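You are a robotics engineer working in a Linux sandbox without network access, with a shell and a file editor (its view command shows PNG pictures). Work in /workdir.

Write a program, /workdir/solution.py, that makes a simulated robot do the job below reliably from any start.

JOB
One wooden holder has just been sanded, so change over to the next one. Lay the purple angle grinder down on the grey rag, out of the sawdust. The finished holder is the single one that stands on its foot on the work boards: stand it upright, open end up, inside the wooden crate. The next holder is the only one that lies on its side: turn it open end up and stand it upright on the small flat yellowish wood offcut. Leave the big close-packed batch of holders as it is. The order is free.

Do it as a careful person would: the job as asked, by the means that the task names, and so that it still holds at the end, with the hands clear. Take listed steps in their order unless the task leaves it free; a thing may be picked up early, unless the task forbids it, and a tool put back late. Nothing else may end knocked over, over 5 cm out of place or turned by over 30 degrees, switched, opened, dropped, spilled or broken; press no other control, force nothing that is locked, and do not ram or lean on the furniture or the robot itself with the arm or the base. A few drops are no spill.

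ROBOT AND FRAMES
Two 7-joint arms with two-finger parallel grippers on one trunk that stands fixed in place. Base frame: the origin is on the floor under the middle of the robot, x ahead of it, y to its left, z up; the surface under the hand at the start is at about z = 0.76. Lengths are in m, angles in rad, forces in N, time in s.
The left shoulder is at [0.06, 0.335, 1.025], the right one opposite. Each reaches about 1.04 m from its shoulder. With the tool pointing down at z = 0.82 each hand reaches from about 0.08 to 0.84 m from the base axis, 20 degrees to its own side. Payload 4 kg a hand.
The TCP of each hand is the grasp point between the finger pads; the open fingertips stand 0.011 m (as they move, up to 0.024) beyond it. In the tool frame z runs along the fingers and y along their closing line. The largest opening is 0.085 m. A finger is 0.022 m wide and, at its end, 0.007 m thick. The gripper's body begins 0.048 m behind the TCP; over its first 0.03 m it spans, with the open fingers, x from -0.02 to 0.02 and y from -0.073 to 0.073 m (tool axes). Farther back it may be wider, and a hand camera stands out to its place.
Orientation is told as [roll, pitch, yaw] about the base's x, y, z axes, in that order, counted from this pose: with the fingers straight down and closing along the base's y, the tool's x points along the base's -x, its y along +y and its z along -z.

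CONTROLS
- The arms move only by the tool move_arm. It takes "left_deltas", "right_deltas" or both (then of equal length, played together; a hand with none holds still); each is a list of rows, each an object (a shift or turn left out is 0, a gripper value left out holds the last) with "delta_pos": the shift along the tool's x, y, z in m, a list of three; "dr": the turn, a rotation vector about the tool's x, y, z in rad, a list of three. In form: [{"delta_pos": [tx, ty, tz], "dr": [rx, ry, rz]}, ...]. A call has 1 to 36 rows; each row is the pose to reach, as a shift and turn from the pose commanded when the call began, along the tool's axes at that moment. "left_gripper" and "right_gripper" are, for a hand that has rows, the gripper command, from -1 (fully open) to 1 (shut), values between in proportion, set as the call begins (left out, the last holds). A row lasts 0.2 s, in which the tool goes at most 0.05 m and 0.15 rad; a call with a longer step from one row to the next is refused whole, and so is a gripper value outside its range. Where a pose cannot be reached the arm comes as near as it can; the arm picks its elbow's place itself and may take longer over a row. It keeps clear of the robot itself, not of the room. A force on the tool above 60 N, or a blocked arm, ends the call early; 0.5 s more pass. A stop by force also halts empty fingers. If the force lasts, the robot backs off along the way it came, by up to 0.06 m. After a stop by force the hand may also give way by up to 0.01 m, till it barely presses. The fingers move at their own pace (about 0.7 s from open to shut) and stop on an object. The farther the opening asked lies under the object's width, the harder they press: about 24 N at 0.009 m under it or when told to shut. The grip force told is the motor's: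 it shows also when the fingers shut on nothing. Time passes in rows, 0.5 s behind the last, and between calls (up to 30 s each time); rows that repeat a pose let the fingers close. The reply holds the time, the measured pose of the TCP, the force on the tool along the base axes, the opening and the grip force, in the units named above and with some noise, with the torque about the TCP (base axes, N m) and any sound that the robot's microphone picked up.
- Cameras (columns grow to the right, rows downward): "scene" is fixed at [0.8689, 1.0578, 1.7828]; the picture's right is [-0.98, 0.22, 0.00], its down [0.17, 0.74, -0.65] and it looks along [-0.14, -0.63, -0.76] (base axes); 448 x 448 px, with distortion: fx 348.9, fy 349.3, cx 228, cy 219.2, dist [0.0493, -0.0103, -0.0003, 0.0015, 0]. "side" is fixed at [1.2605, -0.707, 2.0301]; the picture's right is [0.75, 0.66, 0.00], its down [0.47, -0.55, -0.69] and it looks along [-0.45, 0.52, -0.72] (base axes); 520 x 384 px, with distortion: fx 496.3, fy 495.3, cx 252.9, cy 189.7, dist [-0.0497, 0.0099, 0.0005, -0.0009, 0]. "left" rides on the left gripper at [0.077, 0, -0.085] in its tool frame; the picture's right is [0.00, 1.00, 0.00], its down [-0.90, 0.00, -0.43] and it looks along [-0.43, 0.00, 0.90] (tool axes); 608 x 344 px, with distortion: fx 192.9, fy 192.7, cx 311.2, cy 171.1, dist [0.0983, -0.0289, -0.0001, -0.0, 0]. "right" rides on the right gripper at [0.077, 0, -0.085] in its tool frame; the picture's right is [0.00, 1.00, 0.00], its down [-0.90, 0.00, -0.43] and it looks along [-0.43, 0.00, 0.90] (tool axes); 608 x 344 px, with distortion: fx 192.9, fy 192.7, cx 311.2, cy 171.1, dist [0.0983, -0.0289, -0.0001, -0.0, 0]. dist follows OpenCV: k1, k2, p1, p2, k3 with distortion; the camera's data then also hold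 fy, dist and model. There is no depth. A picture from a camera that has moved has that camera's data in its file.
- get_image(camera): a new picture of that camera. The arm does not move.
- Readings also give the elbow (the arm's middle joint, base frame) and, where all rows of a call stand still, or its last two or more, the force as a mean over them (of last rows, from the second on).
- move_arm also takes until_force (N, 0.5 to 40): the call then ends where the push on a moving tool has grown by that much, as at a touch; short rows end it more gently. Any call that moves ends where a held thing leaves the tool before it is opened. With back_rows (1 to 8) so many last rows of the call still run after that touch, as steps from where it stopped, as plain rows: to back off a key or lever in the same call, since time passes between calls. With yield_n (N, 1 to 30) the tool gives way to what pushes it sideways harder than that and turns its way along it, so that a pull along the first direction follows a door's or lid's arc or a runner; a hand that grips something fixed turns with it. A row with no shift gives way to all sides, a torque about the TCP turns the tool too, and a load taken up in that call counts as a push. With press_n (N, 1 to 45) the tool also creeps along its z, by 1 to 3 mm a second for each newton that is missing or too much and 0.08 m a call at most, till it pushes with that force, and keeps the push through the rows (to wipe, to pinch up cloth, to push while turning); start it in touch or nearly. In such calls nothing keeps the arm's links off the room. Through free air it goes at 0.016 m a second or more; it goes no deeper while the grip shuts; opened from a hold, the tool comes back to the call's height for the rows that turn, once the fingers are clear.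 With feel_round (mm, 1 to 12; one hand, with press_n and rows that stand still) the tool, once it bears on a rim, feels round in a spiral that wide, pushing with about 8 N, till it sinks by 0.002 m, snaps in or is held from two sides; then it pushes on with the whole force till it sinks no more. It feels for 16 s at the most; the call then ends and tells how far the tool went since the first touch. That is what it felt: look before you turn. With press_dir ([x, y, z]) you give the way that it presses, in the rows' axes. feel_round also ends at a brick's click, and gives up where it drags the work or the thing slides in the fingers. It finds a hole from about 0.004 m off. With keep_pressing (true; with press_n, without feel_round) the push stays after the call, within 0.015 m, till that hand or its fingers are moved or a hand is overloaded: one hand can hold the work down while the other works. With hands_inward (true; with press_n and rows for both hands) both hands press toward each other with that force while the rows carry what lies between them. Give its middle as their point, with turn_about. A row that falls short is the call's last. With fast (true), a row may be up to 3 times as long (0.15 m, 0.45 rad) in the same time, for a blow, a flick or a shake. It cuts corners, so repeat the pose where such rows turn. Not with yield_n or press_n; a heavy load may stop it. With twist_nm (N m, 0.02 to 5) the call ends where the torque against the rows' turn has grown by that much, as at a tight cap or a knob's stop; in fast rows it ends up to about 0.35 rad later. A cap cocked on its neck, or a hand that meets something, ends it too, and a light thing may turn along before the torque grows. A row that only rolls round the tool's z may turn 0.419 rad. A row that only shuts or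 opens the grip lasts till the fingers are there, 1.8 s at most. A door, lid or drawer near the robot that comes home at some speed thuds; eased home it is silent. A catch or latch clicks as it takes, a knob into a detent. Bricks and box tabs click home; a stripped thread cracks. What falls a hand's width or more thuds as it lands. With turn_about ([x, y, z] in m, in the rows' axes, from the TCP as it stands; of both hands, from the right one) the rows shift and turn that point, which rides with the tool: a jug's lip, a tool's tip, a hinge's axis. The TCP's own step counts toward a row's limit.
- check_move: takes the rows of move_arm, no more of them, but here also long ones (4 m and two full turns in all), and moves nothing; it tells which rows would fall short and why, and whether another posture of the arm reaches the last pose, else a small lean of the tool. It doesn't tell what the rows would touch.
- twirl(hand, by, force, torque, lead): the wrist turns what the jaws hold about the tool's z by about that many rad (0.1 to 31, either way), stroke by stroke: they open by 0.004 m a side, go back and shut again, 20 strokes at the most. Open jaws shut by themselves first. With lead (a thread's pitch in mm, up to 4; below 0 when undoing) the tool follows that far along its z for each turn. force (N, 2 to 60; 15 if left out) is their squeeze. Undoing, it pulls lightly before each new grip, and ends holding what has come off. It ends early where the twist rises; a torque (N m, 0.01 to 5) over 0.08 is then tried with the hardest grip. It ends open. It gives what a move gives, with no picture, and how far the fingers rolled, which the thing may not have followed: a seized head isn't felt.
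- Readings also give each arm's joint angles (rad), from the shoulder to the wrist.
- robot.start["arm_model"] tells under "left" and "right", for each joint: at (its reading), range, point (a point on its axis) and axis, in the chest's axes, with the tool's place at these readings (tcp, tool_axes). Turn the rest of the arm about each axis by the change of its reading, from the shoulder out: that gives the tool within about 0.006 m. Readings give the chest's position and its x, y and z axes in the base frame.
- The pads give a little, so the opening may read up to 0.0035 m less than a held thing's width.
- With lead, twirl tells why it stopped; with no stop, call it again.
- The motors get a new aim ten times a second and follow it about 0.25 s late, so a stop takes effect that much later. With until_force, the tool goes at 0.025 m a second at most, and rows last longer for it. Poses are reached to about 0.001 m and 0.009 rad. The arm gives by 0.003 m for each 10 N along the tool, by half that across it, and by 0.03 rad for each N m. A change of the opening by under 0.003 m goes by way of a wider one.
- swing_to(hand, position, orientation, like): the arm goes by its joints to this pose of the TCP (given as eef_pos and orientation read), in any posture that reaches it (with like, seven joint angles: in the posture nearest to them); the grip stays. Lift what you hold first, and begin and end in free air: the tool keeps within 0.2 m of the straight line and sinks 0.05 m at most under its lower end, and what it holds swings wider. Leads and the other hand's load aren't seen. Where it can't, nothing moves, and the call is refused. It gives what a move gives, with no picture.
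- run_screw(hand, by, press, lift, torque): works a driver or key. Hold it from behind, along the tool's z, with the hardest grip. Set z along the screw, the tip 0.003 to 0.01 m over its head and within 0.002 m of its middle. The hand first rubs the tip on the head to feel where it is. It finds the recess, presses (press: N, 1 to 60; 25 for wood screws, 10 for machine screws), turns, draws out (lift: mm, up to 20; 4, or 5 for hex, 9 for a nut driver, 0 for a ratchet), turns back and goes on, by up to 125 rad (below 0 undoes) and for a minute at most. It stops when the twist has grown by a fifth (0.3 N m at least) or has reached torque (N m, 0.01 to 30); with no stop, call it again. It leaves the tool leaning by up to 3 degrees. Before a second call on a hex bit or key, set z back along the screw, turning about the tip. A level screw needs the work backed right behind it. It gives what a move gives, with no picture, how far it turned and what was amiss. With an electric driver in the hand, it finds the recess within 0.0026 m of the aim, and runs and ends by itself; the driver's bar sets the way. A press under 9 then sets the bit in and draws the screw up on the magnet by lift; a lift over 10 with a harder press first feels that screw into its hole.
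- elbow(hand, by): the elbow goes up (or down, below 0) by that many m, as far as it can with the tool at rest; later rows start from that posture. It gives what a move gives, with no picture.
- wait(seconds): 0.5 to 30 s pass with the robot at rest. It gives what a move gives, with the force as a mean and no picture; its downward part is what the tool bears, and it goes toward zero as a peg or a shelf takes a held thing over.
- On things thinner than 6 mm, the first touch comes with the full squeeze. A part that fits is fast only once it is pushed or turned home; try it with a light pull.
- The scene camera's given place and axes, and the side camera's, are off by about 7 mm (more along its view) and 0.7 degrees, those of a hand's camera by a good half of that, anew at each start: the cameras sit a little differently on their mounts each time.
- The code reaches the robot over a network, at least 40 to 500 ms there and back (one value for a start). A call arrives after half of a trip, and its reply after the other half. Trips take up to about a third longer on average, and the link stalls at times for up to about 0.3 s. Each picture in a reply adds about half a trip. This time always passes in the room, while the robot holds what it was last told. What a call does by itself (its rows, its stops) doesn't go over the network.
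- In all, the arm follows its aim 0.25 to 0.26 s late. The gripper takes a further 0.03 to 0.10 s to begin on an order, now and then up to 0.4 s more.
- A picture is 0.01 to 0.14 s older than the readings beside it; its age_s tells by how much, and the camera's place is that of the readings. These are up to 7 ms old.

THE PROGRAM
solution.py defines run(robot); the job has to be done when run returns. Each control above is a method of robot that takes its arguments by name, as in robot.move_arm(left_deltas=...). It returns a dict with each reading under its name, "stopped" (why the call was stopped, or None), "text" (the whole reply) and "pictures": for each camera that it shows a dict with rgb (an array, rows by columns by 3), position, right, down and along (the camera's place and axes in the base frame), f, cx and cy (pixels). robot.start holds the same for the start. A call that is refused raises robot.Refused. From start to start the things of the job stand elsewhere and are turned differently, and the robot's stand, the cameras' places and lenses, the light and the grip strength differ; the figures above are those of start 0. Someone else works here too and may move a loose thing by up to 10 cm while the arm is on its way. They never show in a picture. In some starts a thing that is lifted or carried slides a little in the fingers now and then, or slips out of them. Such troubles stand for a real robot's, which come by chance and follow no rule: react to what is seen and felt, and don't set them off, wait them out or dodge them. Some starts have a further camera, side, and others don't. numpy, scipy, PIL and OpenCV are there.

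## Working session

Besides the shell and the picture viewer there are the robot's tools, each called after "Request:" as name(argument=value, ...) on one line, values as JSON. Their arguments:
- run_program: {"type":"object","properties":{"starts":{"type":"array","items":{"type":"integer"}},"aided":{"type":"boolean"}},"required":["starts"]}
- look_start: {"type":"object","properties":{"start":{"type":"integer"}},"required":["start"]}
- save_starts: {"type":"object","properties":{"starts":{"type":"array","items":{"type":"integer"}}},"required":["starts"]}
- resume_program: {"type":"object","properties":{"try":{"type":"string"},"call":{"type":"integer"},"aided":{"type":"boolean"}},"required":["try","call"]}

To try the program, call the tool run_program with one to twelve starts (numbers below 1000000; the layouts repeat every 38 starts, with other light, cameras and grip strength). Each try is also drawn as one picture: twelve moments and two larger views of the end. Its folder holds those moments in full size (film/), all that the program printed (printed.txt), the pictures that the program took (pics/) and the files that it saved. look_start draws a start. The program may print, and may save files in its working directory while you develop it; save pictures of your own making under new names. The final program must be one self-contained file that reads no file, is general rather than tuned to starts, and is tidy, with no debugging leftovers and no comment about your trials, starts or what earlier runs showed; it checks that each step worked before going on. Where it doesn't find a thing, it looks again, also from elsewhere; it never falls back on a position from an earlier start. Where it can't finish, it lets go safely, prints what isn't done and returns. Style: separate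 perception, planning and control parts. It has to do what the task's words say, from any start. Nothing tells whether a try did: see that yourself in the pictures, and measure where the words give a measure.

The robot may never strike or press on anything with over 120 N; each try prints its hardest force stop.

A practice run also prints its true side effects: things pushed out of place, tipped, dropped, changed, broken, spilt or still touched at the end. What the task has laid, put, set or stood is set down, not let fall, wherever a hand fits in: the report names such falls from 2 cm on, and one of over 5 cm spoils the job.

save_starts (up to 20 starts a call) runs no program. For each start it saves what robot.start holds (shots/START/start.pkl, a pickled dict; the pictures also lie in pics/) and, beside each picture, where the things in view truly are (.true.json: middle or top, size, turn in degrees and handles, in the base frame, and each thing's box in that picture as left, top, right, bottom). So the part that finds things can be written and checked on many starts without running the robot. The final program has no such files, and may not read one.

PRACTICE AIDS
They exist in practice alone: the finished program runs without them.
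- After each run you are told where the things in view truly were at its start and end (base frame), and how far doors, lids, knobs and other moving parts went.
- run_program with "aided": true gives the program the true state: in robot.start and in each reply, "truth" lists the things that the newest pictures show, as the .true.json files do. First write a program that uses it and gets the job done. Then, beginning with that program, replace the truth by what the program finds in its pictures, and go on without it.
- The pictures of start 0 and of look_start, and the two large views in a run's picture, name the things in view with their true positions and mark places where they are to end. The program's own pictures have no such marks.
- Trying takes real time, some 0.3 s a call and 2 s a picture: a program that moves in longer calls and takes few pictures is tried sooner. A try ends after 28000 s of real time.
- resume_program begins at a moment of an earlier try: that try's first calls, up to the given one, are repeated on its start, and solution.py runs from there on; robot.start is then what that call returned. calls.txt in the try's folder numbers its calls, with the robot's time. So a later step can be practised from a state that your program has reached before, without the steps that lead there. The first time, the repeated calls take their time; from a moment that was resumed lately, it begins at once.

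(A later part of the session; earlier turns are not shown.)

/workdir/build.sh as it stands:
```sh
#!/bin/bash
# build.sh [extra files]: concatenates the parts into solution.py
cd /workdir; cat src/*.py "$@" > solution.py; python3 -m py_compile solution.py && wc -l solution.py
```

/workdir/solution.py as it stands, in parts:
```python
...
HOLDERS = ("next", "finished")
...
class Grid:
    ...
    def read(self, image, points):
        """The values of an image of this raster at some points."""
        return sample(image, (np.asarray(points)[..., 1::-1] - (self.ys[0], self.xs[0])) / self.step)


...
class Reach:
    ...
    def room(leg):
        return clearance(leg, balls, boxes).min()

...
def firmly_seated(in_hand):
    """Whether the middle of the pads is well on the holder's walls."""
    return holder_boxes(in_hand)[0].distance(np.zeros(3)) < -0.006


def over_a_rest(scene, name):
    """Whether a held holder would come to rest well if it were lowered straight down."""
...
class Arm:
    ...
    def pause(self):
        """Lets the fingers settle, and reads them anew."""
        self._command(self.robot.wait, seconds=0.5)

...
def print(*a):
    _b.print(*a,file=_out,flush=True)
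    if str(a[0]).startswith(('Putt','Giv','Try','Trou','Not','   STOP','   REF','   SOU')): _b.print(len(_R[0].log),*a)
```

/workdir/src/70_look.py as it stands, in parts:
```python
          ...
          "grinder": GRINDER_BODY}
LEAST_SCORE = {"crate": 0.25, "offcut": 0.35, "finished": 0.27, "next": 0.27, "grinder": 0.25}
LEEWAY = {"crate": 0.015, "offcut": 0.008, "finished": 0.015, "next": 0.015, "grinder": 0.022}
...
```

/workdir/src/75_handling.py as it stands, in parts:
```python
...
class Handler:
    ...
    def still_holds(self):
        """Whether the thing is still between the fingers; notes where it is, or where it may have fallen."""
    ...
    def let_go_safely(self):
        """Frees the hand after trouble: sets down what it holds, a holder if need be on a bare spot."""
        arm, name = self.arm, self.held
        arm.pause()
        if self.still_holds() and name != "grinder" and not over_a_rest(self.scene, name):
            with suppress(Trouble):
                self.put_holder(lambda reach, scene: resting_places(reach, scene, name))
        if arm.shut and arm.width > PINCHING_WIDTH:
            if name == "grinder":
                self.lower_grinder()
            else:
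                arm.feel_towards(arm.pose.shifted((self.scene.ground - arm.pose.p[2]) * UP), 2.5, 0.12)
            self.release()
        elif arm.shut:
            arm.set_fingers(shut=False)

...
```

Request:
run_program(starts=[57,40,42,43,47,48,51,52,53,54,55,56], aided=true)

```text
start 57: the program ran to its end; ended at 436 s after 282 calls; force stops 0; side effects: none; picture: runs/022_start57/film.png
truly, at the start (base frame, m): angle grinder middle [0.764, -0.038, 0.816], turned -4.0 degrees; grey rag middle [0.6, 0.189, 0.795]; rough wooden holder middle [0.984, 0.149, 0.841], turned 29.0 degrees; crate top [0.954, 0.496, 0.794], turned 50.0 degrees; rough wooden holder middle [0.635, 0.82, 0.814], turned -160.0 degrees; wood offcut middle [0.588, 0.669, 0.793], turned -30.0 degrees; speed dial middle [0.689, -0.068, 0.807], turned to 90.0 degrees (shut 0.0, open 180.0)
truly, at the end (base frame, m): angle grinder middle [0.594, 0.182, 0.816], turned 44.0 degrees; grey rag middle [0.598, 0.188, 0.79]; rough wooden holder middle [0.927, 0.466, 0.853], turned 99.0 degrees; crate top [0.954, 0.496, 0.794], turned 50.0 degrees; rough wooden holder middle [0.586, 0.668, 0.863], turned 59.0 degrees; wood offcut middle [0.588, 0.669, 0.793], turned -30.0 degrees; sanded wooden holder middle [0.453, -0.454, 0.819], turned 91.0 degrees; sanded wooden holder middle [0.381, -0.44, 0.819], turned -89.0 degrees; sanded wooden holder middle [0.456, -0.535, 0.819], turned 0.0 degrees; sanded wooden holder middle [0.529, -0.461, 0.819], turned -180.0 degrees; sanded wooden holder middle [0.453, -0.374, 0.819], turned 179.0 degrees; sanded wooden holder middle [0.384, -0.526, 0.819], turned 0.0 degrees; sanded wooden holder middle [0.533, -0.537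, 0.819], turned -90.0 degrees; sanded wooden holder middle [0.461, -0.613, 0.819], turned -91.0 degrees; sanded wooden holder middle [0.605, -0.452, 0.819], turned -90.0 degrees; sanded wooden holder middle [0.388, -0.607, 0.819], turned -90.0 degrees
truly, parts that move: speed dial turns from 0 (shut) to 180 (open) degrees: 90 at the start, 90 to 90 on the way, 90 at the end; sanding pad turns from 0 (shut) to 360 (open) degrees: -0 at the start, -204.4 to -0 on the way, -204.2 at the end; grinder switch slides from 0 (shut) to 12 (open) mm: -0 at the start, -0 to -0 on the way, -0 at the end; spindle lock button slides from 0 (shut) to 4 (open) mm: -0 at the start, -0 to -0 on the way, -0 at the end

start 40: the program ran to its end; ended at 659 s after 391 calls; force stops 0; side effects: none; picture: runs/022_start40/film.png
truly, at the start (base frame, m): angle grinder middle [0.764, -0.038, 0.816], turned -4.0 degrees; grey rag middle [0.6, 0.189, 0.795]; rough wooden holder middle [0.764, 0.227, 0.841], turned -122.0 degrees; crate top [0.97, 0.626, 0.794], turned -115.0 degrees; rough wooden holder middle [0.635, 0.82, 0.814], turned -160.0 degrees; wood offcut middle [0.403, 0.776, 0.793], turned -135.0 degrees; speed dial middle [0.689, -0.068, 0.807], turned to 90.0 degrees (shut 0.0, open 180.0)
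truly, at the end (base frame, m): angle grinder middle [0.601, 0.179, 0.816], turned 47.0 degrees; grey rag middle [0.598, 0.187, 0.79]; rough wooden holder middle [0.912, 0.567, 0.853], turned -72.0 degrees; crate top [0.965, 0.629, 0.794], turned -116.0 degrees; rough wooden holder middle [0.403, 0.775, 0.863], turned -150.0 degrees; wood offcut middle [0.403, 0.776, 0.793], turned -135.0 degrees; sanded wooden holder middle [0.453, -0.454, 0.819], turned 91.0 degrees; sanded wooden holder middle [0.381, -0.44, 0.819], turned -89.0 degrees; sanded wooden holder middle [0.456, -0.535, 0.819], turned 0.0 degrees; sanded wooden holder middle [0.529, -0.461, 0.819], turned -180.0 degrees; sanded wooden holder middle [0.453, -0.374, 0.819], turned 179.0 degrees; sanded wooden holder middle [0.384, -0.526, 0.819], turned 0.0 degrees; sanded wooden holder middle [0.533, -0.537, 0.819], turned -90.0 degrees; sanded wooden holder middle [0.461, -0.613, 0.819], turned -91.0 degrees; sanded wooden holder middle [0.605, -0.452, 0.819], turned -90.0 degrees; sanded wooden holder middle [0.388, -0.607, 0.819], turned -90.0 degrees
truly, parts that move: speed dial turns from 0 (shut) to 180 (open) degrees: 90 at the start, 90 to 90 on the way, 90 at the end; sanding pad turns from 0 (shut) to 360 (open) degrees: -0 at the start, -4.6 to 0.5 on the way, -4.6 at the end; grinder switch slides from 0 (shut) to 12 (open) mm: -0 at the start, -0 to -0 on the way, -0 at the end; spindle lock button slides from 0 (shut) to 4 (open) mm: -0 at the start, -0 to -0 on the way, -0 at the end
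151 Trouble with standing the next holder on the offcut: the holder has slid to the ends of the fingers.
222 Trouble with standing the next holder on the offcut: the holder has slid to the ends of the fingers.

start 42: the program ran to its end; ended at 682 s after 374 calls; force stops 0; side effects: none; picture: runs/022_start42/film.png
truly, at the start (base frame, m): angle grinder middle [0.814, 0.012, 0.816], turned -4.0 degrees; grey rag middle [0.65, 0.239, 0.795]; rough wooden holder middle [0.859, 0.193, 0.841], turned -52.0 degrees; crate top [1.042, 0.579, 0.794], turned 105.0 degrees; rough wooden holder middle [0.685, 0.87, 0.814], turned -160.0 degrees; wood offcut middle [0.45, 0.657, 0.793], turned -62.0 degrees; sanded wooden holder middle [0.506, -0.485, 0.819], turned 0.0 degrees; sanded wooden holder middle [0.503, -0.404, 0.819], turned 91.0 degrees; sanded wooden holder middle [0.579, -0.411, 0.819], turned -180.0 degrees; sanded wooden holder middle [0.583, -0.487, 0.819], turned -90.0 degrees; sanded wooden holder middle [0.434, -0.476, 0.819], turned 0.0 degrees; sanded wooden holder middle [0.431, -0.39, 0.819], turned -89.0 degrees; sanded wooden holder middle [0.511, -0.563, 0.819], turned -91.0 degrees; sanded wooden holder middle [0.503, -0.324, 0.819], turned 179.0 degrees; sanded wooden holder middle [0.438, -0.557, 0.819], turned -90.0 degrees; sanded wooden holder middle [0.59, -0.57, 0.819], turned 180.0 degrees
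truly, at the end (base frame, m): angle grinder middle [0.646, 0.216, 0.817], turned 36.0 degrees; grey rag middle [0.649, 0.238, 0.791]; rough wooden holder middle [1.055, 0.581, 0.853], turned -4.0 degrees; crate top [1.039, 0.576, 0.794], turned 106.0 degrees; rough wooden holder middle [0.451, 0.657, 0.863], turned -158.0 degrees; wood offcut middle [0.45, 0.657, 0.793], turned -62.0 degrees; sanded wooden holder middle [0.434, -0.476, 0.819], turned 0.0 degrees; sanded wooden holder middle [0.506, -0.485, 0.819], turned 0.0 degrees; sanded wooden holder middle [0.431, -0.39, 0.819], turned -89.0 degrees; sanded wooden holder middle [0.503, -0.404, 0.819], turned 91.0 degrees; sanded wooden holder middle [0.438, -0.557, 0.819], turned -90.0 degrees; sanded wooden holder middle [0.511, -0.563, 0.819], turned -91.0 degrees; sanded wooden holder middle [0.583, -0.487, 0.819], turned -90.0 degrees; sanded wooden holder middle [0.579, -0.411, 0.819], turned -180.0 degrees; sanded wooden holder middle [0.503, -0.324, 0.819], turned 179.0 degrees; sanded wooden holder middle [0.435, -0.634, 0.819], turned 89.0 degrees
truly, parts that move: sanding pad turns from 0 (shut) to 360 (open) degrees: -0 at the start, -270.9 to -0 on the way, -270.8 at the end; grinder switch slides from 0 (shut) to 12 (open) mm: -0 at the start, -0 to -0 on the way, -0 at the end; speed dial turns from 0 (shut) to 180 (open) degrees: 90 at the start, 90 to 90 on the way, 90 at the end; spindle lock button slides from 0 (shut) to 4 (open) mm: -0 at the start, -0 to -0 on the way, -0 at the end
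63 Trouble with standing the finished holder in the crate: the finished holder is no longer where it was.

start 43: the program ran to its end; ended at 470 s after 289 calls; force stops 0; side effects: none; picture: runs/022_start43/film.png
truly, at the start (base frame, m): angle grinder middle [0.764, -0.038, 0.816], turned -4.0 degrees; grey rag middle [0.6, 0.189, 0.795]; rough wooden holder middle [0.897, 0.29, 0.841], turned -140.0 degrees; crate top [0.664, 0.545, 0.794], turned 176.0 degrees; rough wooden holder middle [0.635, 0.82, 0.814], turned -160.0 degrees; wood offcut middle [0.375, 0.643, 0.793], turned 64.0 degrees; wooden crate middle [0.664, 0.545, 0.887], turned 176.0 degrees; speed dial middle [0.689, -0.068, 0.807], turned to 90.0 degrees (shut 0.0, open 180.0)
truly, at the end (base frame, m): angle grinder middle [0.595, 0.185, 0.816], turned 45.0 degrees; grey rag middle [0.597, 0.189, 0.789]; rough wooden holder middle [0.666, 0.603, 0.853], turned -102.0 degrees; crate top [0.664, 0.545, 0.794], turned 176.0 degrees; rough wooden holder middle [0.374, 0.642, 0.863], turned 63.0 degrees; wood offcut middle [0.375, 0.643, 0.793], turned 64.0 degrees; sanded wooden holder middle [0.453, -0.454, 0.819], turned 91.0 degrees; sanded wooden holder middle [0.381, -0.44, 0.819], turned -89.0 degrees; sanded wooden holder middle [0.456, -0.535, 0.819], turned 0.0 degrees; sanded wooden holder middle [0.529, -0.461, 0.819], turned -180.0 degrees; sanded wooden holder middle [0.453, -0.374, 0.819], turned 179.0 degrees; sanded wooden holder middle [0.384, -0.526, 0.819], turned 0.0 degrees; sanded wooden holder middle [0.533, -0.537, 0.819], turned -90.0 degrees; sanded wooden holder middle [0.461, -0.613, 0.819], turned -91.0 degrees; sanded wooden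 holder middle [0.605, -0.452, 0.819], turned -90.0 degrees; wooden crate middle [0.664, 0.545, 0.887], turned 176.0 degrees
truly, parts that move: speed dial turns from 0 (shut) to 180 (open) degrees: 90 at the start, 90 to 90 on the way, 90 at the end; sanding pad turns from 0 (shut) to 360 (open) degrees: -0 at the start, -154.2 to 0.1 on the way, -154.2 at the end; grinder switch slides from 0 (shut) to 12 (open) mm: -0 at the start, -0 to -0 on the way, -0 at the end; spindle lock button slides from 0 (shut) to 4 (open) mm: -0 at the start, -0 to -0 on the way, -0 at the end

start 47: the program ran to its end; ended at 584 s after 350 calls; force stops 0; side effects: none; picture: runs/022_start47/film.png
truly, at the start (base frame, m): angle grinder middle [0.764, -0.038, 0.816], turned -4.0 degrees; grey rag middle [0.6, 0.189, 0.795]; rough wooden holder middle [0.846, 0.156, 0.841], turned 164.0 degrees; crate top [0.987, 0.458, 0.794], turned 76.0 degrees; rough wooden holder middle [0.635, 0.82, 0.814], turned -160.0 degrees; wood offcut middle [0.476, 0.426, 0.793], turned 122.0 degrees; speed dial middle [0.689, -0.068, 0.807], turned to 90.0 degrees (shut 0.0, open 180.0)
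truly, at the end (base frame, m): angle grinder middle [0.598, 0.181, 0.816], turned 43.0 degrees; grey rag middle [0.598, 0.189, 0.79]; rough wooden holder middle [0.972, 0.4, 0.853], turned -175.0 degrees; crate top [0.985, 0.458, 0.794], turned 75.0 degrees; rough wooden holder middle [0.476, 0.425, 0.863], turned 32.0 degrees; wood offcut middle [0.476, 0.426, 0.793], turned 122.0 degrees; sanded wooden holder middle [0.453, -0.454, 0.819], turned 91.0 degrees; sanded wooden holder middle [0.381, -0.44, 0.819], turned -89.0 degrees; sanded wooden holder middle [0.456, -0.535, 0.819], turned 0.0 degrees; sanded wooden holder middle [0.529, -0.461, 0.819], turned -180.0 degrees; sanded wooden holder middle [0.453, -0.374, 0.819], turned 179.0 degrees; sanded wooden holder middle [0.384, -0.526, 0.819], turned 0.0 degrees; sanded wooden holder middle [0.533, -0.537, 0.819], turned -90.0 degrees; sanded wooden holder middle [0.461, -0.613, 0.819], turned -91.0 degrees; sanded wooden holder middle [0.605, -0.452, 0.819], turned -90.0 degrees; sanded wooden holder middle [0.388, -0.607, 0.819], turned -90.0 degrees
truly, parts that move: speed dial turns from 0 (shut) to 180 (open) degrees: 90 at the start, 90 to 90 on the way, 90 at the end; sanding pad turns from 0 (shut) to 360 (open) degrees: -0 at the start, -163.5 to 0.2 on the way, -163.5 at the end; grinder switch slides from 0 (shut) to 12 (open) mm: -0 at the start, -0 to -0 on the way, -0 at the end; spindle lock button slides from 0 (shut) to 4 (open) mm: -0 at the start, -0 to -0 on the way, -0 at the end
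171 Trouble with standing the next holder on the offcut: the next holder has slipped out of the fingers.

start 48: the program ran to its end; ended at 470 s after 263 calls; force stops 0; side effects: none; picture: runs/022_start48/film.png
truly, at the start (base frame, m): angle grinder middle [0.764, -0.038, 0.816], turned -4.0 degrees; grey rag middle [0.6, 0.189, 0.795]; rough wooden holder middle [0.901, 0.179, 0.841], turned 112.0 degrees; crate top [0.738, 0.538, 0.794], turned 9.0 degrees; rough wooden holder middle [0.635, 0.82, 0.814], turned -160.0 degrees; wood offcut middle [0.391, 0.444, 0.793], turned -144.0 degrees; sanded wooden holder middle [0.381, -0.44, 0.819], turned -89.0 degrees; sanded wooden holder middle [0.453, -0.454, 0.819], turned 91.0 degrees; sanded wooden holder middle [0.453, -0.374, 0.819], turned 179.0 degrees; sanded wooden holder middle [0.384, -0.526, 0.819], turned 0.0 degrees; sanded wooden holder middle [0.456, -0.535, 0.819], turned 0.0 degrees; sanded wooden holder middle [0.529, -0.461, 0.819], turned -180.0 degrees; sanded wooden holder middle [0.533, -0.537, 0.819], turned -90.0 degrees; sanded wooden holder middle [0.388, -0.607, 0.819], turned -90.0 degrees; sanded wooden holder middle [0.461, -0.613, 0.819], turned -91.0 degrees; wooden crate middle [0.738, 0.538, 0.887], turned 9.0 degrees
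truly, at the end (base frame, m): angle grinder middle [0.596, 0.186, 0.816], turned 36.0 degrees; grey rag middle [0.598, 0.189, 0.79]; rough wooden holder middle [0.757, 0.542, 0.853], turned 107.0 degrees; crate top [0.738, 0.538, 0.794], turned 9.0 degrees; rough wooden holder middle [0.391, 0.445, 0.863], turned 36.0 degrees; wood offcut middle [0.391, 0.444, 0.793], turned -144.0 degrees; sanded wooden holder middle [0.453, -0.454, 0.819], turned 91.0 degrees; sanded wooden holder middle [0.381, -0.44, 0.819], turned -89.0 degrees; sanded wooden holder middle [0.456, -0.535, 0.819], turned 0.0 degrees; sanded wooden holder middle [0.529, -0.461, 0.819], turned -180.0 degrees; sanded wooden holder middle [0.453, -0.374, 0.819], turned 179.0 degrees; sanded wooden holder middle [0.384, -0.526, 0.819], turned 0.0 degrees; sanded wooden holder middle [0.533, -0.537, 0.819], turned -90.0 degrees; sanded wooden holder middle [0.461, -0.613, 0.819], turned -91.0 degrees; sanded wooden holder middle [0.605, -0.452, 0.819], turned -90.0 degrees; sanded wooden holder middle [0.388, -0.607, 0.819], turned -90.0 degrees
truly, parts that move: sanding pad turns from 0 (shut) to 360 (open) degrees: -0 at the start, -215.5 to -0 on the way, -215 at the end; grinder switch slides from 0 (shut) to 12 (open) mm: -0 at the start, -0 to -0 on the way, -0 at the end; speed dial turns from 0 (shut) to 180 (open) degrees: 90 at the start, 90 to 90 on the way, 90 at the end; spindle lock button slides from 0 (shut) to 4 (open) mm: -0 at the start, -0 to -0 on the way, -0 at the end

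start 51: the program ran to its end; ended at 437 s after 271 calls; force stops 0; side effects: none; picture: runs/022_start51/film.png
truly, at the start (base frame, m): angle grinder middle [0.764, -0.038, 0.816], turned -4.0 degrees; grey rag middle [0.599, 0.19, 0.795]; rough wooden holder middle [0.759, 0.107, 0.841], turned -108.0 degrees; crate top [0.96, 0.525, 0.794], turned -6.0 degrees; rough wooden holder middle [0.635, 0.82, 0.814], turned -160.0 degrees; wood offcut middle [0.441, 0.706, 0.793], turned -83.0 degrees; sanded wooden holder middle [0.381, -0.44, 0.819], turned -89.0 degrees; sanded wooden holder middle [0.453, -0.454, 0.819], turned 91.0 degrees; sanded wooden holder middle [0.453, -0.374, 0.819], turned 179.0 degrees; sanded wooden holder middle [0.384, -0.526, 0.819], turned 0.0 degrees; sanded wooden holder middle [0.456, -0.535, 0.819], turned 0.0 degrees; sanded wooden holder middle [0.529, -0.461, 0.819], turned -180.0 degrees; sanded wooden holder middle [0.533, -0.537, 0.819], turned -90.0 degrees; sanded wooden holder middle [0.388, -0.607, 0.819], turned -90.0 degrees; sanded wooden holder middle [0.461, -0.613, 0.819], turned -91.0 degrees; sanded wooden holder middle [0.605, -0.452, 0.819], turned -90.0 degrees
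truly, at the end (base frame, m): angle grinder middle [0.599, 0.182, 0.816], turned 43.0 degrees; grey rag middle [0.599, 0.19, 0.79]; rough wooden holder middle [0.935, 0.504, 0.853], turned -79.0 degrees; crate top [0.96, 0.525, 0.794], turned -6.0 degrees; rough wooden holder middle [0.44, 0.708, 0.863], turned -174.0 degrees; wood offcut middle [0.441, 0.706, 0.793], turned -83.0 degrees; sanded wooden holder middle [0.453, -0.454, 0.819], turned 91.0 degrees; sanded wooden holder middle [0.381, -0.44, 0.819], turned -89.0 degrees; sanded wooden holder middle [0.456, -0.535, 0.819], turned 0.0 degrees; sanded wooden holder middle [0.529, -0.461, 0.819], turned -180.0 degrees; sanded wooden holder middle [0.453, -0.374, 0.819], turned 179.0 degrees; sanded wooden holder middle [0.384, -0.526, 0.819], turned 0.0 degrees; sanded wooden holder middle [0.533, -0.537, 0.819], turned -90.0 degrees; sanded wooden holder middle [0.461, -0.613, 0.819], turned -91.0 degrees; sanded wooden holder middle [0.605, -0.452, 0.819], turned -90.0 degrees; sanded wooden holder middle [0.388, -0.607, 0.819], turned -90.0 degrees
truly, parts that move: sanding pad turns from 0 (shut) to 360 (open) degrees: -0 at the start, -196.8 to 0.2 on the way, -196.8 at the end; grinder switch slides from 0 (shut) to 12 (open) mm: -0 at the start, -0 to -0 on the way, -0 at the end; speed dial turns from 0 (shut) to 180 (open) degrees: 90 at the start, 90 to 90 on the way, 90 at the end; spindle lock button slides from 0 (shut) to 4 (open) mm: -0 at the start, -0 to -0 on the way, -0 at the end

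start 52: the program ran to its end; ended at 591 s after 356 calls; force stops 0; side effects: none; picture: runs/022_start52/film.png
truly, at the start (base frame, m): angle grinder middle [0.764, -0.038, 0.816], turned -4.0 degrees; grey rag middle [0.6, 0.189, 0.795]; rough wooden holder middle [0.807, 0.223, 0.841], turned 146.0 degrees; crate top [0.966, 0.647, 0.794], turned -77.0 degrees; rough wooden holder middle [0.635, 0.82, 0.814], turned -160.0 degrees; wood offcut middle [0.61, 0.607, 0.793], turned -8.0 degrees; speed dial middle [0.689, -0.068, 0.807], turned to 90.0 degrees (shut 0.0, open 180.0)
truly, at the end (base frame, m): angle grinder middle [0.6, 0.182, 0.816], turned 44.0 degrees; grey rag middle [0.598, 0.189, 0.79]; rough wooden holder middle [0.984, 0.608, 0.853], turned -164.0 degrees; crate top [0.964, 0.646, 0.794], turned -76.0 degrees; rough wooden holder middle [0.608, 0.607, 0.863], turned 82.0 degrees; wood offcut middle [0.61, 0.607, 0.793], turned -8.0 degrees; sanded wooden holder middle [0.453, -0.454, 0.819], turned 91.0 degrees; sanded wooden holder middle [0.381, -0.44, 0.819], turned -89.0 degrees; sanded wooden holder middle [0.456, -0.535, 0.819], turned 0.0 degrees; sanded wooden holder middle [0.529, -0.461, 0.819], turned -180.0 degrees; sanded wooden holder middle [0.453, -0.374, 0.819], turned 179.0 degrees; sanded wooden holder middle [0.384, -0.526, 0.819], turned 0.0 degrees; sanded wooden holder middle [0.533, -0.537, 0.819], turned -90.0 degrees; sanded wooden holder middle [0.461, -0.613, 0.819], turned -91.0 degrees; sanded wooden holder middle [0.605, -0.452, 0.819], turned -90.0 degrees; sanded wooden holder middle [0.388, -0.607, 0.819], turned -90.0 degrees
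truly, parts that move: speed dial turns from 0 (shut) to 180 (open) degrees: 90 at the start, 90 to 90 on the way, 90 at the end; sanding pad turns from 0 (shut) to 360 (open) degrees: -0 at the start, -168 to 0.1 on the way, -168 at the end; grinder switch slides from 0 (shut) to 12 (open) mm: -0 at the start, -0 to -0 on the way, -0 at the end; spindle lock button slides from 0 (shut) to 4 (open) mm: -0 at the start, -0 to -0 on the way, -0 at the end
149 Trouble with standing the next holder on the offcut: the holder has slid to the ends of the fingers.

start 53: the program ran to its end; ended at 612 s after 319 calls; force stops 0; side effects: none; picture: runs/022_start53/film.png
truly, at the start (base frame, m): angle grinder middle [0.764, -0.038, 0.816], turned -4.0 degrees; grey rag middle [0.6, 0.189, 0.795]; rough wooden holder middle [0.877, 0.132, 0.841], turned 39.0 degrees; crate top [0.925, 0.457, 0.794], turned 102.0 degrees; rough wooden holder middle [0.635, 0.82, 0.814], turned -160.0 degrees; wood offcut middle [0.361, 0.374, 0.793], turned 131.0 degrees; sanded wooden holder middle [0.529, -0.461, 0.819], turned -180.0 degrees; sanded wooden holder middle [0.533, -0.537, 0.819], turned -90.0 degrees; sanded wooden holder middle [0.453, -0.454, 0.819], turned 91.0 degrees; sanded wooden holder middle [0.456, -0.535, 0.819], turned 0.0 degrees; sanded wooden holder middle [0.605, -0.452, 0.819], turned -90.0 degrees; sanded wooden holder middle [0.611, -0.533, 0.819], turned 0.0 degrees; sanded wooden holder middle [0.453, -0.374, 0.819], turned 179.0 degrees; sanded wooden holder middle [0.384, -0.526, 0.819], turned 0.0 degrees; sanded wooden holder middle [0.461, -0.613, 0.819], turned -91.0 degrees; sanded wooden holder middle [0.381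, -0.44, 0.819], turned -89.0 degrees
truly, at the end (base frame, m): angle grinder middle [0.595, 0.185, 0.816], turned 45.0 degrees; grey rag middle [0.598, 0.189, 0.79]; rough wooden holder middle [0.939, 0.481, 0.853], turned 9.0 degrees; crate top [0.925, 0.457, 0.794], turned 102.0 degrees; rough wooden holder middle [0.36, 0.373, 0.863], turned 25.0 degrees; wood offcut middle [0.361, 0.374, 0.793], turned 131.0 degrees; sanded wooden holder middle [0.453, -0.454, 0.819], turned 91.0 degrees; sanded wooden holder middle [0.381, -0.44, 0.819], turned -89.0 degrees; sanded wooden holder middle [0.456, -0.535, 0.819], turned 0.0 degrees; sanded wooden holder middle [0.529, -0.461, 0.819], turned -180.0 degrees; sanded wooden holder middle [0.453, -0.374, 0.819], turned 179.0 degrees; sanded wooden holder middle [0.384, -0.526, 0.819], turned 0.0 degrees; sanded wooden holder middle [0.533, -0.537, 0.819], turned -90.0 degrees; sanded wooden holder middle [0.461, -0.613, 0.819], turned -91.0 degrees; sanded wooden holder middle [0.605, -0.452, 0.819], turned -90.0 degrees; sanded wooden holder middle [0.388, -0.607, 0.819], turned -90.0 degrees
truly, parts that move: sanding pad turns from 0 (shut) to 360 (open) degrees: -0 at the start, -209.1 to 0.2 on the way, -208.9 at the end; grinder switch slides from 0 (shut) to 12 (open) mm: -0 at the start, -0 to -0 on the way, -0 at the end; speed dial turns from 0 (shut) to 180 (open) degrees: 90 at the start, 90 to 90 on the way, 90 at the end; spindle lock button slides from 0 (shut) to 4 (open) mm: -0 at the start, -0 to -0 on the way, -0 at the end
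45 Trouble with standing the finished holder in the crate: the holder cannot be put there as it is held.
81 Trouble with standing the finished holder in the crate: the finished holder is no longer where it was.

start 54: the program ran to its end; ended at 622 s after 348 calls; force stops 0; side effects: none; picture: runs/022_start54/film.png
truly, at the start (base frame, m): angle grinder middle [0.764, -0.038, 0.816], turned -4.0 degrees; grey rag middle [0.6, 0.189, 0.795]; rough wooden holder middle [1.015, 0.184, 0.841], turned 18.0 degrees; crate top [0.995, 0.624, 0.794], turned 87.0 degrees; rough wooden holder middle [0.635, 0.82, 0.814], turned -160.0 degrees; wood offcut middle [0.494, 0.479, 0.793], turned 90.0 degrees; sanded wooden holder middle [0.381, -0.44, 0.819], turned -89.0 degrees; sanded wooden holder middle [0.453, -0.454, 0.819], turned 91.0 degrees; sanded wooden holder middle [0.453, -0.374, 0.819], turned 179.0 degrees; sanded wooden holder middle [0.384, -0.526, 0.819], turned 0.0 degrees; sanded wooden holder middle [0.456, -0.535, 0.819], turned 0.0 degrees; sanded wooden holder middle [0.529, -0.461, 0.819], turned -180.0 degrees; sanded wooden holder middle [0.388, -0.607, 0.819], turned -90.0 degrees; sanded wooden holder middle [0.533, -0.537, 0.819], turned -90.0 degrees; sanded wooden holder middle [0.461, -0.613, 0.819], turned -91.0 degrees; sanded wooden holder middle [0.605, -0.452, 0.819], turned -90.0 degrees
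truly, at the end (base frame, m): angle grinder middle [0.598, 0.178, 0.816], turned 42.0 degrees; grey rag middle [0.598, 0.189, 0.79]; rough wooden holder middle [1.009, 0.567, 0.853], turned 106.0 degrees; crate top [0.991, 0.628, 0.794], turned 90.0 degrees; rough wooden holder middle [0.496, 0.479, 0.863], turned 180.0 degrees; wood offcut middle [0.494, 0.479, 0.793], turned 90.0 degrees; sanded wooden holder middle [0.453, -0.454, 0.819], turned 91.0 degrees; sanded wooden holder middle [0.381, -0.44, 0.819], turned -89.0 degrees; sanded wooden holder middle [0.456, -0.535, 0.819], turned 0.0 degrees; sanded wooden holder middle [0.529, -0.461, 0.819], turned -180.0 degrees; sanded wooden holder middle [0.453, -0.374, 0.819], turned 179.0 degrees; sanded wooden holder middle [0.384, -0.526, 0.819], turned 0.0 degrees; sanded wooden holder middle [0.533, -0.537, 0.819], turned -90.0 degrees; sanded wooden holder middle [0.461, -0.613, 0.819], turned -91.0 degrees; sanded wooden holder middle [0.605, -0.452, 0.819], turned -90.0 degrees; sanded wooden holder middle [0.388, -0.607, 0.819], turned -90.0 degrees
truly, parts that move: sanding pad turns from 0 (shut) to 360 (open) degrees: -0 at the start, -148.3 to -0 on the way, -148.3 at the end; grinder switch slides from 0 (shut) to 12 (open) mm: -0 at the start, -0 to -0 on the way, -0 at the end; speed dial turns from 0 (shut) to 180 (open) degrees: 90 at the start, 90 to 90 on the way, 90 at the end; spindle lock button slides from 0 (shut) to 4 (open) mm: -0 at the start, -0 to -0 on the way, -0 at the end

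start 55: the program ran to its end; ended at 557 s after 358 calls; force stops 0; side effects: none; picture: runs/022_start55/film.png
truly, at the start (base frame, m): angle grinder middle [0.764, -0.038, 0.816], turned -4.0 degrees; grey rag middle [0.6, 0.189, 0.795]; rough wooden holder middle [1.011, 0.115, 0.841], turned -107.0 degrees; crate top [0.983, 0.581, 0.794], turned -105.0 degrees; rough wooden holder middle [0.635, 0.82, 0.814], turned -160.0 degrees; wood offcut middle [0.414, 0.643, 0.793], turned -54.0 degrees; sanded wooden holder middle [0.381, -0.44, 0.819], turned -89.0 degrees; sanded wooden holder middle [0.453, -0.454, 0.819], turned 91.0 degrees; sanded wooden holder middle [0.453, -0.374, 0.819], turned 179.0 degrees; sanded wooden holder middle [0.384, -0.526, 0.819], turned 0.0 degrees; sanded wooden holder middle [0.456, -0.535, 0.819], turned 0.0 degrees; sanded wooden holder middle [0.529, -0.461, 0.819], turned -180.0 degrees; sanded wooden holder middle [0.533, -0.537, 0.819], turned -90.0 degrees; sanded wooden holder middle [0.388, -0.607, 0.819], turned -90.0 degrees; sanded wooden holder middle [0.461, -0.613, 0.819], turned -91.0 degrees; sanded wooden holder middle [0.605, -0.452, 0.819], turned -90.0 degrees
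truly, at the end (base frame, m): angle grinder middle [0.601, 0.182, 0.816], turned 51.0 degrees; grey rag middle [0.597, 0.188, 0.79]; rough wooden holder middle [0.984, 0.601, 0.853], turned -35.0 degrees; crate top [0.98, 0.582, 0.794], turned -105.0 degrees; rough wooden holder middle [0.413, 0.643, 0.863], turned -150.0 degrees; wood offcut middle [0.414, 0.643, 0.793], turned -54.0 degrees; sanded wooden holder middle [0.453, -0.454, 0.819], turned 91.0 degrees; sanded wooden holder middle [0.381, -0.44, 0.819], turned -89.0 degrees; sanded wooden holder middle [0.456, -0.535, 0.819], turned 0.0 degrees; sanded wooden holder middle [0.529, -0.461, 0.819], turned -180.0 degrees; sanded wooden holder middle [0.453, -0.374, 0.819], turned 179.0 degrees; sanded wooden holder middle [0.384, -0.526, 0.819], turned 0.0 degrees; sanded wooden holder middle [0.533, -0.537, 0.819], turned -90.0 degrees; sanded wooden holder middle [0.461, -0.613, 0.819], turned -91.0 degrees; sanded wooden holder middle [0.605, -0.452, 0.819], turned -90.0 degrees; sanded wooden holder middle [0.388, -0.607, 0.819], turned -90.0 degrees
truly, parts that move: sanding pad turns from 0 (shut) to 360 (open) degrees: -0 at the start, -156.3 to 0.1 on the way, -156.3 at the end; grinder switch slides from 0 (shut) to 12 (open) mm: -0 at the start, -0 to -0 on the way, -0 at the end; speed dial turns from 0 (shut) to 180 (open) degrees: 90 at the start, 90 to 90 on the way, 90 at the end; spindle lock button slides from 0 (shut) to 4 (open) mm: -0 at the start, -0 to -0 on the way, -0 at the end

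start 56: the program ran to its end; ended at 683 s after 331 calls; force stops 0; side effects: none; picture: runs/022_start56/film.png
truly, at the start (base frame, m): angle grinder middle [0.764, -0.038, 0.816], turned -4.0 degrees; grey rag middle [0.6, 0.189, 0.795]; rough wooden holder middle [0.991, 0.132, 0.841], turned -90.0 degrees; crate top [1.004, 0.487, 0.794], turned -81.0 degrees; rough wooden holder middle [0.635, 0.82, 0.814], turned -160.0 degrees; wood offcut middle [0.415, 0.517, 0.793], turned 168.0 degrees; sanded wooden holder middle [0.529, -0.461, 0.819], turned -180.0 degrees; sanded wooden holder middle [0.533, -0.537, 0.819], turned -90.0 degrees; sanded wooden holder middle [0.453, -0.454, 0.819], turned 91.0 degrees; sanded wooden holder middle [0.456, -0.535, 0.819], turned 0.0 degrees; sanded wooden holder middle [0.605, -0.452, 0.819], turned -90.0 degrees; sanded wooden holder middle [0.611, -0.533, 0.819], turned 0.0 degrees; sanded wooden holder middle [0.453, -0.374, 0.819], turned 179.0 degrees; sanded wooden holder middle [0.384, -0.526, 0.819], turned 0.0 degrees; sanded wooden holder middle [0.381, -0.44, 0.819], turned -89.0 degrees; sanded wooden holder middle [0.461, -0.613, 0.819], turned -91.0 degrees
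truly, at the end (base frame, m): angle grinder middle [0.598, 0.182, 0.816], turned 44.0 degrees; grey rag middle [0.598, 0.19, 0.79]; rough wooden holder middle [1.013, 0.533, 0.853], turned -22.0 degrees; crate top [1.001, 0.487, 0.794], turned -80.0 degrees; rough wooden holder middle [0.417, 0.515, 0.863], turned -178.0 degrees; wood offcut middle [0.415, 0.517, 0.793], turned 168.0 degrees; sanded wooden holder middle [0.453, -0.454, 0.819], turned 91.0 degrees; sanded wooden holder middle [0.381, -0.44, 0.819], turned -89.0 degrees; sanded wooden holder middle [0.456, -0.535, 0.819], turned 0.0 degrees; sanded wooden holder middle [0.529, -0.461, 0.819], turned -180.0 degrees; sanded wooden holder middle [0.453, -0.374, 0.819], turned 179.0 degrees; sanded wooden holder middle [0.384, -0.526, 0.819], turned 0.0 degrees; sanded wooden holder middle [0.533, -0.537, 0.819], turned -90.0 degrees; sanded wooden holder middle [0.461, -0.613, 0.819], turned -91.0 degrees; sanded wooden holder middle [0.605, -0.452, 0.819], turned -90.0 degrees; sanded wooden holder middle [0.388, -0.607, 0.819], turned -90.0 degrees
truly, parts that move: sanding pad turns from 0 (shut) to 360 (open) degrees: -0 at the start, -165.1 to 0.5 on the way, -165.1 at the end; grinder switch slides from 0 (shut) to 12 (open) mm: -0 at the start, -0 to -0 on the way, -0 at the end; speed dial turns from 0 (shut) to 180 (open) degrees: 90 at the start, 90 to 90 on the way, 90 at the end; spindle lock button slides from 0 (shut) to 4 (open) mm: -0 at the start, -0 to -0 on the way, -0 at the end
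```

```bash
cd /workdir && sed -n 9,32p runs/022_start53/trace.txt | cut -c1-140; grep -h -B1 "feel_towards" runs/022_*/trace.txt | grep track | awk '{print $3}' | sort -n | head -8 | tr '\n' ' '; echo; grep -h "track" runs/022_*/trace.txt | grep "/97" | cut -c1-60 | sed -n 1,16p; tail -n +24 /tmp/sh2.txt
```

```text
  30 plan_holder (0.875,0.131,0.886 h34 l45^) skew 4 -> [0.937 0.479 0.856] place
  37 track 0.53 d[0, -2, 0] err[-2, -3, 3] tilt 0/0
  38 feel_towards False left 1mm (0.840,0.105,0.927 h35 l45^)
  39 track 0.50 d[1, 0, 0] err[-1, -3, 3] tilt 0/0
  40 feel_towards False left 1mm (0.876,0.130,0.886 h35 l45^)
  41 grasp 0.0725
  45 find 0.49 d[-1, -1, -1] 1deg err[-4, -3, 2] tilt 2/0
Trouble with standing the finished holder in the crate: the holder cannot be put there as it is held.
  47 feel_towards True left 103mm (0.876,0.129,0.887 h35 l45^)
  54 track 0.55 d[0, -3, 0] err[-3, -4, -9] tilt 0/None
  72 see finished 0.54 [0.877 0.131 0.844] err[-2, -1, 3] tilt 0/0
  72 plan_holder (0.877,0.131,0.886 h35 l45^) skew 4 -> [0.937 0.479 0.856] place
  81 track 0.15 d[-3, -11, 0] err[32, -48, 3] tilt 0/0
Trouble with standing the finished holder in the crate: the finished holder is no longer where it was.
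  87 track 0.56 d[0, -3, 0] err[-3, -4, -9] tilt 0/None
 105 see finished 0.58 [0.84  0.167 0.844] err[-2, -1, 3] tilt 0/0
 105 plan_holder (0.840,0.167,0.886 h41 l35^) skew 0 -> [0.937 0.479 0.856] place
 112 track 0.57 d[1, -1, 0] err[-1, -2, 3] tilt 0/0
 113 feel_towards False left 0mm (0.815,0.144,0.934 h41 l35^)
 114 track 0.50 d[0, 0, 0] err[-1, -2, 3] tilt 0/0
 115 feel_towards False left 1mm (0.842,0.166,0.885 h41 l35^)
 116 grasp 0.0689
 120 find 0.57 d[0, 0, 0] 1deg err[-2, -1, 3] tilt 1/0
 127 find 0.48 d[0, 0, 1] 0deg err[-3, -1, 3] tilt 1/1
0.33 0.34 0.36 0.38 0.39 0.41 0.41 0.42 
 296 track 0.60 d[0, -5, 0] err[-4, -3, 2] tilt 10/97
 298 track 0.63 d[-1, -5, 0] err[-5, -3, 2] tilt 10/97
 341 track 0.53 d[-7, -3, 0] err[-8, -6, 2] tilt 10/97
 343 track 0.51 d[-7, -3, 0] err[-8, -6, 2] tilt 10/97
 270 track 0.65 d[0, -1, 0] err[-2, -3, 2] tilt 0/97
 272 track 0.64 d[4, -1, 0] err[2, -3, 2] tilt 0/97
 322 track 0.50 d[-7, -5, 0] err[-9, -6, 2] tilt 0/97
 324 track 0.48 d[-9, -5, 0] err[-11, -6, 2] tilt 0/97
 183 track 0.60 d[0, -2, 0] err[-5, -2, 2] tilt 10/97
 185 track 0.62 d[0, -2, 0] err[-5, -2, 2] tilt 10/97
 237 track 0.50 d[-7, -5, 0] err[-9, -6, 2] tilt 10/97
 239 track 0.46 d[-7, -6, 0] err[-9, -8, 2] tilt 10/97
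 242 track 0.64 d[-1, -2, 0] err[-6, -2, 2] tilt 10/97
 244 track 0.66 d[0, 0, 0] err[-5, -1, 2] tilt 10/97
 296 track 0.56 d[-4, -6, 0] err[-8, -7, 2] tilt 10/97
 298 track 0.54 d[-7, -6, 0] err[-11, -7, 2] tilt 10/97
11 [0.85  0.174] -174 d=0.81 gap 0.012 FAIL ['LATER'] the holder or the crate's floor is out of reach, a 8s
12 [0.904 0.195] 65 d=0.85 gap 0.021 pull0.06@-174 slide h45 l70^)s20 placeh-25 l25^)s0 28s
12 [0.783 0.168] 19 d=0.74 gap 0.043 pull0.06@-174 place h19 l30^)s0 10s
12 [0.86  0.194] 35 d=0.81 gap 0.018 pull0.06@-174 place h35 l40^)s0 15s
15 [0.951 0.07 ] 38 d=0.93 gap 0.139 LATER slideh-40 l50^)s12 placeh-52 l35^)s0 42s
15 [0.908 0.174] 23 d=0.86 gap 0.033 rest h27 l50^)s4 placeh-15 l35^)s0 34s
15 [0.934 0.15 ] 23 d=0.89 gap 0.062 rest h23 l50^)s0 placeh-15 l35^)s0 63s
16 [1.075 0.131] 9 d=1.03 gap 0.247 pull0.14@177 rest7 h1 l80^)s8 placeh-15 l35^)s0 190s
16 [1.066 0.198] 20 d=1.01 gap 0.178 pull0.14@177 rest h12 l80^)s8 placeh-15 l35^)s0 102s
16 [1.052 0.12 ] -9 d=1.01 gap 0.262 pull0.14@177 rest h-9 l80^)s0 place8 h0 l40^)s0 18s
17 [0.933 0.12 ] -101 d=0.90 gap 0.221 pull0.12@165 placeh-11 l40^)s0 53s
17 [0.926 0.102] -103 d=0.89 gap 0.242 pull0.12@165 placeh-13 l40^)s0 43s
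17 [0.955 0.066] -121 d=0.93 gap 0.263 pull0.12@165 slideh-47 l70^)s16 placeh-31 l45^)s0 143s
18 [0.955 0.063] -108 d=0.94 gap 0.166 LATER pull0.12@-171 placeh-18 l45^)s0 149s
18 [0.989 0.033] -64 d=0.98 gap 0.204 LATER pull0.12@-171 slide h10 l80^)s16 place h18 l45^)s8 100s
18 [0.93  0.154] -104 d=0.89 gap 0.073 pull0.14@-171 placeh-14 l35^)s0 12s
19 [1.036 0.154] 14 d=0.99 gap 0.088 rest h10 l70^)s4 placeh-45 l35^)s0 10s
19 [1.032 0.229] 40 d=0.98 gap 0.042 pull0.04@140 slide h20 l80^)s20 place h40 l50^)s0 37s
19 [1.041 0.174] 11 d=0.99 gap 0.077 rest h11 l70^)s0 placeh-45 l35^)s0 14s
21 [1.051 0.248] -131 d=1.00 gap 0.095 slideh-16 l80^)s25 placeh-41 l45^)s0 12s
21 [1.083 0.222] -142 d=1.03 gap 0.117 FAIL ['LATER'] the holder or the crate's floor is out of reach, a 71s
21 [1.064 0.213] -118 d=1.01 gap 0.131 resth-20 l80^)s8 placeh-15 l45^)s0 7s
22 [0.919 0.278] -47 d=0.86 gap 0.074 place h35 l40^)s8 4s
22 [1.002 0.29 ] -37 d=0.94 gap 0.060 slide h33 l70^)s20 placeh-33 l40^)s4 10s
22 [0.922 0.31 ] -33 d=0.86 gap 0.043 rest h49 l65^)s8 place h45 l40^)s0 11s
23 [1.011 0.06 ] -149 d=0.99 gap 1.000 pull0.08@167 slideh-39 l80^)s20 placeh-59 l50^)s0 27s
23 [1.046 0.077] -159 d=1.02 gap 1.000 pull0.08@167 slide7 h1 l80^)s20 place h17 l50^)s4 27s
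23 [1.078 0.167] -151 d=1.03 gap 0.191 pull0.08@167 slide h-1 l80^)s30 place h29 l50^)s0 31s
24 [1.041 0.232] 67 d=0.99 gap 0.180 pull0.08@-163 resth-15 l60^)s8 place8 h0 l35^)s0 20s
24 [0.885 0.297] 46 d=0.83 gap 0.074 pull0.08@-163 place h46 l50^)s0 7s
24 [1.036 0.221] 65 d=0.98 gap 0.188 pull0.08@-163 placeh-17 l55^)s8 15s
25 [1.015 0.276] 73 d=0.96 gap 0.059 slide h-5 l50^)s12 placeh-17 l50^)s0 11s
25 [1.056 0.112] 91 d=1.02 gap 0.230 rest h-3 l70^)s4 placeh-45 l40^)s0 10s
25 [1.065 0.271] 92 d=1.01 gap 0.069 rest7 h2 l80^)s0 place8 h0 l35^)s0 11s
55 57
```

```bash
cd /workdir && for f in runs/022_*/trace.txt; do grep -B2 -A1 -E "track 0\.(2|3)" $f | cut -c1-110 | sed "s|^|${f:9:7} |"; done
```

```text
start42   33 see grinder 0.67 [0.812 0.01  0.818] err[-2, -2, 2] tilt 0/97
start42   33 plan_crate_pull [-0.174 -0.046  0.   ]
start42   40 track 0.36 d[1, 0, 0] err[-2, -1, -10] tilt 0/None
start42   41 feel_towards False left 2mm (0.952,0.553,0.983 h14 l45^)
start42 --
start42  122 feel_towards True left 18mm (0.887,0.542,0.898 h-4 l34^)
start42  125 track 0.63 d[-2, 0, 0] err[0, 1, 2] tilt 0/0
start42  134 track 0.39 d[2, 0, 0] err[1, -1, -10] tilt 0/None
start42  135 feel_towards False left 1mm (0.689,0.490,0.977 h14 l35^)
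start43  166 find 0.39 d[0, 0, 0] 3deg err[0, 0, 2] tilt 3/2
start43  168 feel_towards True left 18mm (0.370,0.644,0.897 h-26 l80v)
start43  171 track 0.33 d[1, 0, 0] err[2, 0, 2] tilt 0/0
start43  171 plan_grinder (0.768,-0.040,0.818 h-7 l20^) -> [ 0.56  -0.013  0.818] slide
start47   39 see grinder 0.69 [ 0.76  -0.039  0.818] err[-5, -1, 2] tilt 10/97
start47   39 plan_crate_pull [-0.097  0.025  0.   ]
start47   48 track 0.34 d[3, -1, 0] err[0, -3, -10] tilt 0/None
start47   49 feel_towards False left 2mm (0.895,0.479,0.976 h1 l35^)
start51  136 find 0.40 d[0, 1, -1] 1deg err[0, -2, 0] tilt 1/0
start51  138 feel_towards True left 17mm (0.442,0.698,0.897 h97 l82v)
start51  141 track 0.28 d[-3, 7, 0] err[-2, 5, 3] tilt 0/0
start51  163 see next 0.50 [0.44  0.708 0.866] err[-1, 0, 3] tilt 0/0
start52   35 see grinder 0.68 [ 0.76  -0.039  0.818] err[-5, -1, 2] tilt 10/97
start52   35 plan_crate_pull [-0.078 -0.018  0.   ]
start52   42 track 0.38 d[1, 0, 0] err[-2, -3, -10] tilt 0/None
start52   43 feel_towards False left 2mm (0.875,0.624,0.977 h17 l40^)
start55  210 find 0.45 d[-1, 1, 0] 0deg err[1, -1, 1] tilt 0/0
start55  212 feel_towards True left 17mm (0.417,0.636,0.894 h119 l80v)
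start55  215 track 0.31 d[-3, 6, 0] err[-1, 5, 3] tilt 0/0
start55  239 see next 0.55 [0.414 0.642 0.866] err[1, -1, 3] tilt 0/0
start56   41 see grinder 0.70 [ 0.76  -0.038  0.817] err[-4, 0, 1] tilt 10/97
start56   41 plan_crate_pull [-0.138 -0.022  0.   ]
start56   50 track 0.33 d[4, 1, 0] err[0, -1, -11] tilt 0/None
start56   51 feel_towards False left 1mm (0.908,0.470,0.977 h9 l35^)
start57  163 find 0.37 d[3, -2, 2] 1deg err[1, 0, 4] tilt 1/1
start57  165 feel_towards True left 19mm (0.580,0.672,0.897 h-31 l81v)
start57  168 track 0.34 d[1, -1, 0] err[3, -1, 2] tilt 0/0
start57  168 plan_grinder (0.769,-0.039,0.818 h-7 l20^) -> [ 0.561 -0.012  0.818] slide
```

```bash
cd /workdir && python3 - <<'EOF'
def sub(f,a,b):
    s=open(f).read(); assert s.count(a)==1,(f,a,s.count(a)); open(f,'w').write(s.replace(a,b))
sub('src/75_handling.py','''        """Frees the hand after trouble: sets down what it holds, a holder if need be on a bare spot."""
        arm, name = self.arm, self.held
        arm.pause()
        if self.still_holds() and name != "grinder" and not over_a_rest(self.scene, name):
''','''        """Frees the hand after trouble. A holder goes to a bare spot; a loose one straight down if there is room."""
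        arm, name = self.arm, self.held
        arm.pause()
        if self.still_holds() and name in HOLDERS and (firmly_seated(self.in_hand) or not over_a_rest(self.scene, name)):
''')
sub('src/70_look.py','LEAST_SCORE = {"crate": 0.25,','LEAST_SCORE = {"crate": 0.22,')
EOF
./build.sh; python3 -m pyflakes solution.py 2>&1 | head; awk 'length>120{print FILENAME":"FNR": "length}' src/*.py; python3 - <<'EOF'
import ast,re,collections
s=open('/workdir/solution.py').read(); t=ast.parse(s)
names=set()
for n in ast.walk(t):
    if isinstance(n,(ast.FunctionDef,ast.ClassDef)): names.add(n.name)
for n in t.body:
    if isinstance(n,ast.Assign):
        for x in ast.walk(n.targets[0]):
            if isinstance(x,ast.Name): names.add(x.id)
    if isinstance(n,(ast.Import,ast.ImportFrom)): names|={a.asname or a.name for a in n.names}
print([n for n in names if len(re.findall(r'\b'+n+r'\b',s))<2])
for n in ast.walk(t):
    if isinstance(n,ast.FunctionDef):
        src=ast.get_source_segment(s,n)
        for a in n.args.args:
            if a.arg not in('self','cls') and len(re.findall(r'\b'+a.arg+r'\b',src))<2: print('unused arg',n.name,a.arg)
        for v in {x.id for x in ast.walk(n) if isinstance(x,ast.Name) and isinstance(x.ctx,ast.Store)}:
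            if v!='_' and len(re.findall(r'\b'+v+r'\b',src))<2: print('unused var',n.name,v)
EOF
```

```text
2529 solution.py
python3.13: No module named pyflakes
src/40_colour.py:77: 122
src/40_colour.py:113: 122
src/56_grinder.py:24: 123
src/56_grinder.py:44: 124
src/60_arm.py:143: 124
src/70_look.py:104: 121
src/75_handling.py:105: 121
['__getitem__', '__len__', '__matmul__']
unused arg offcut_places reach
unused arg evidence view
unused arg evidence poses
unused arg evidence crate
unused arg evidence crate
```

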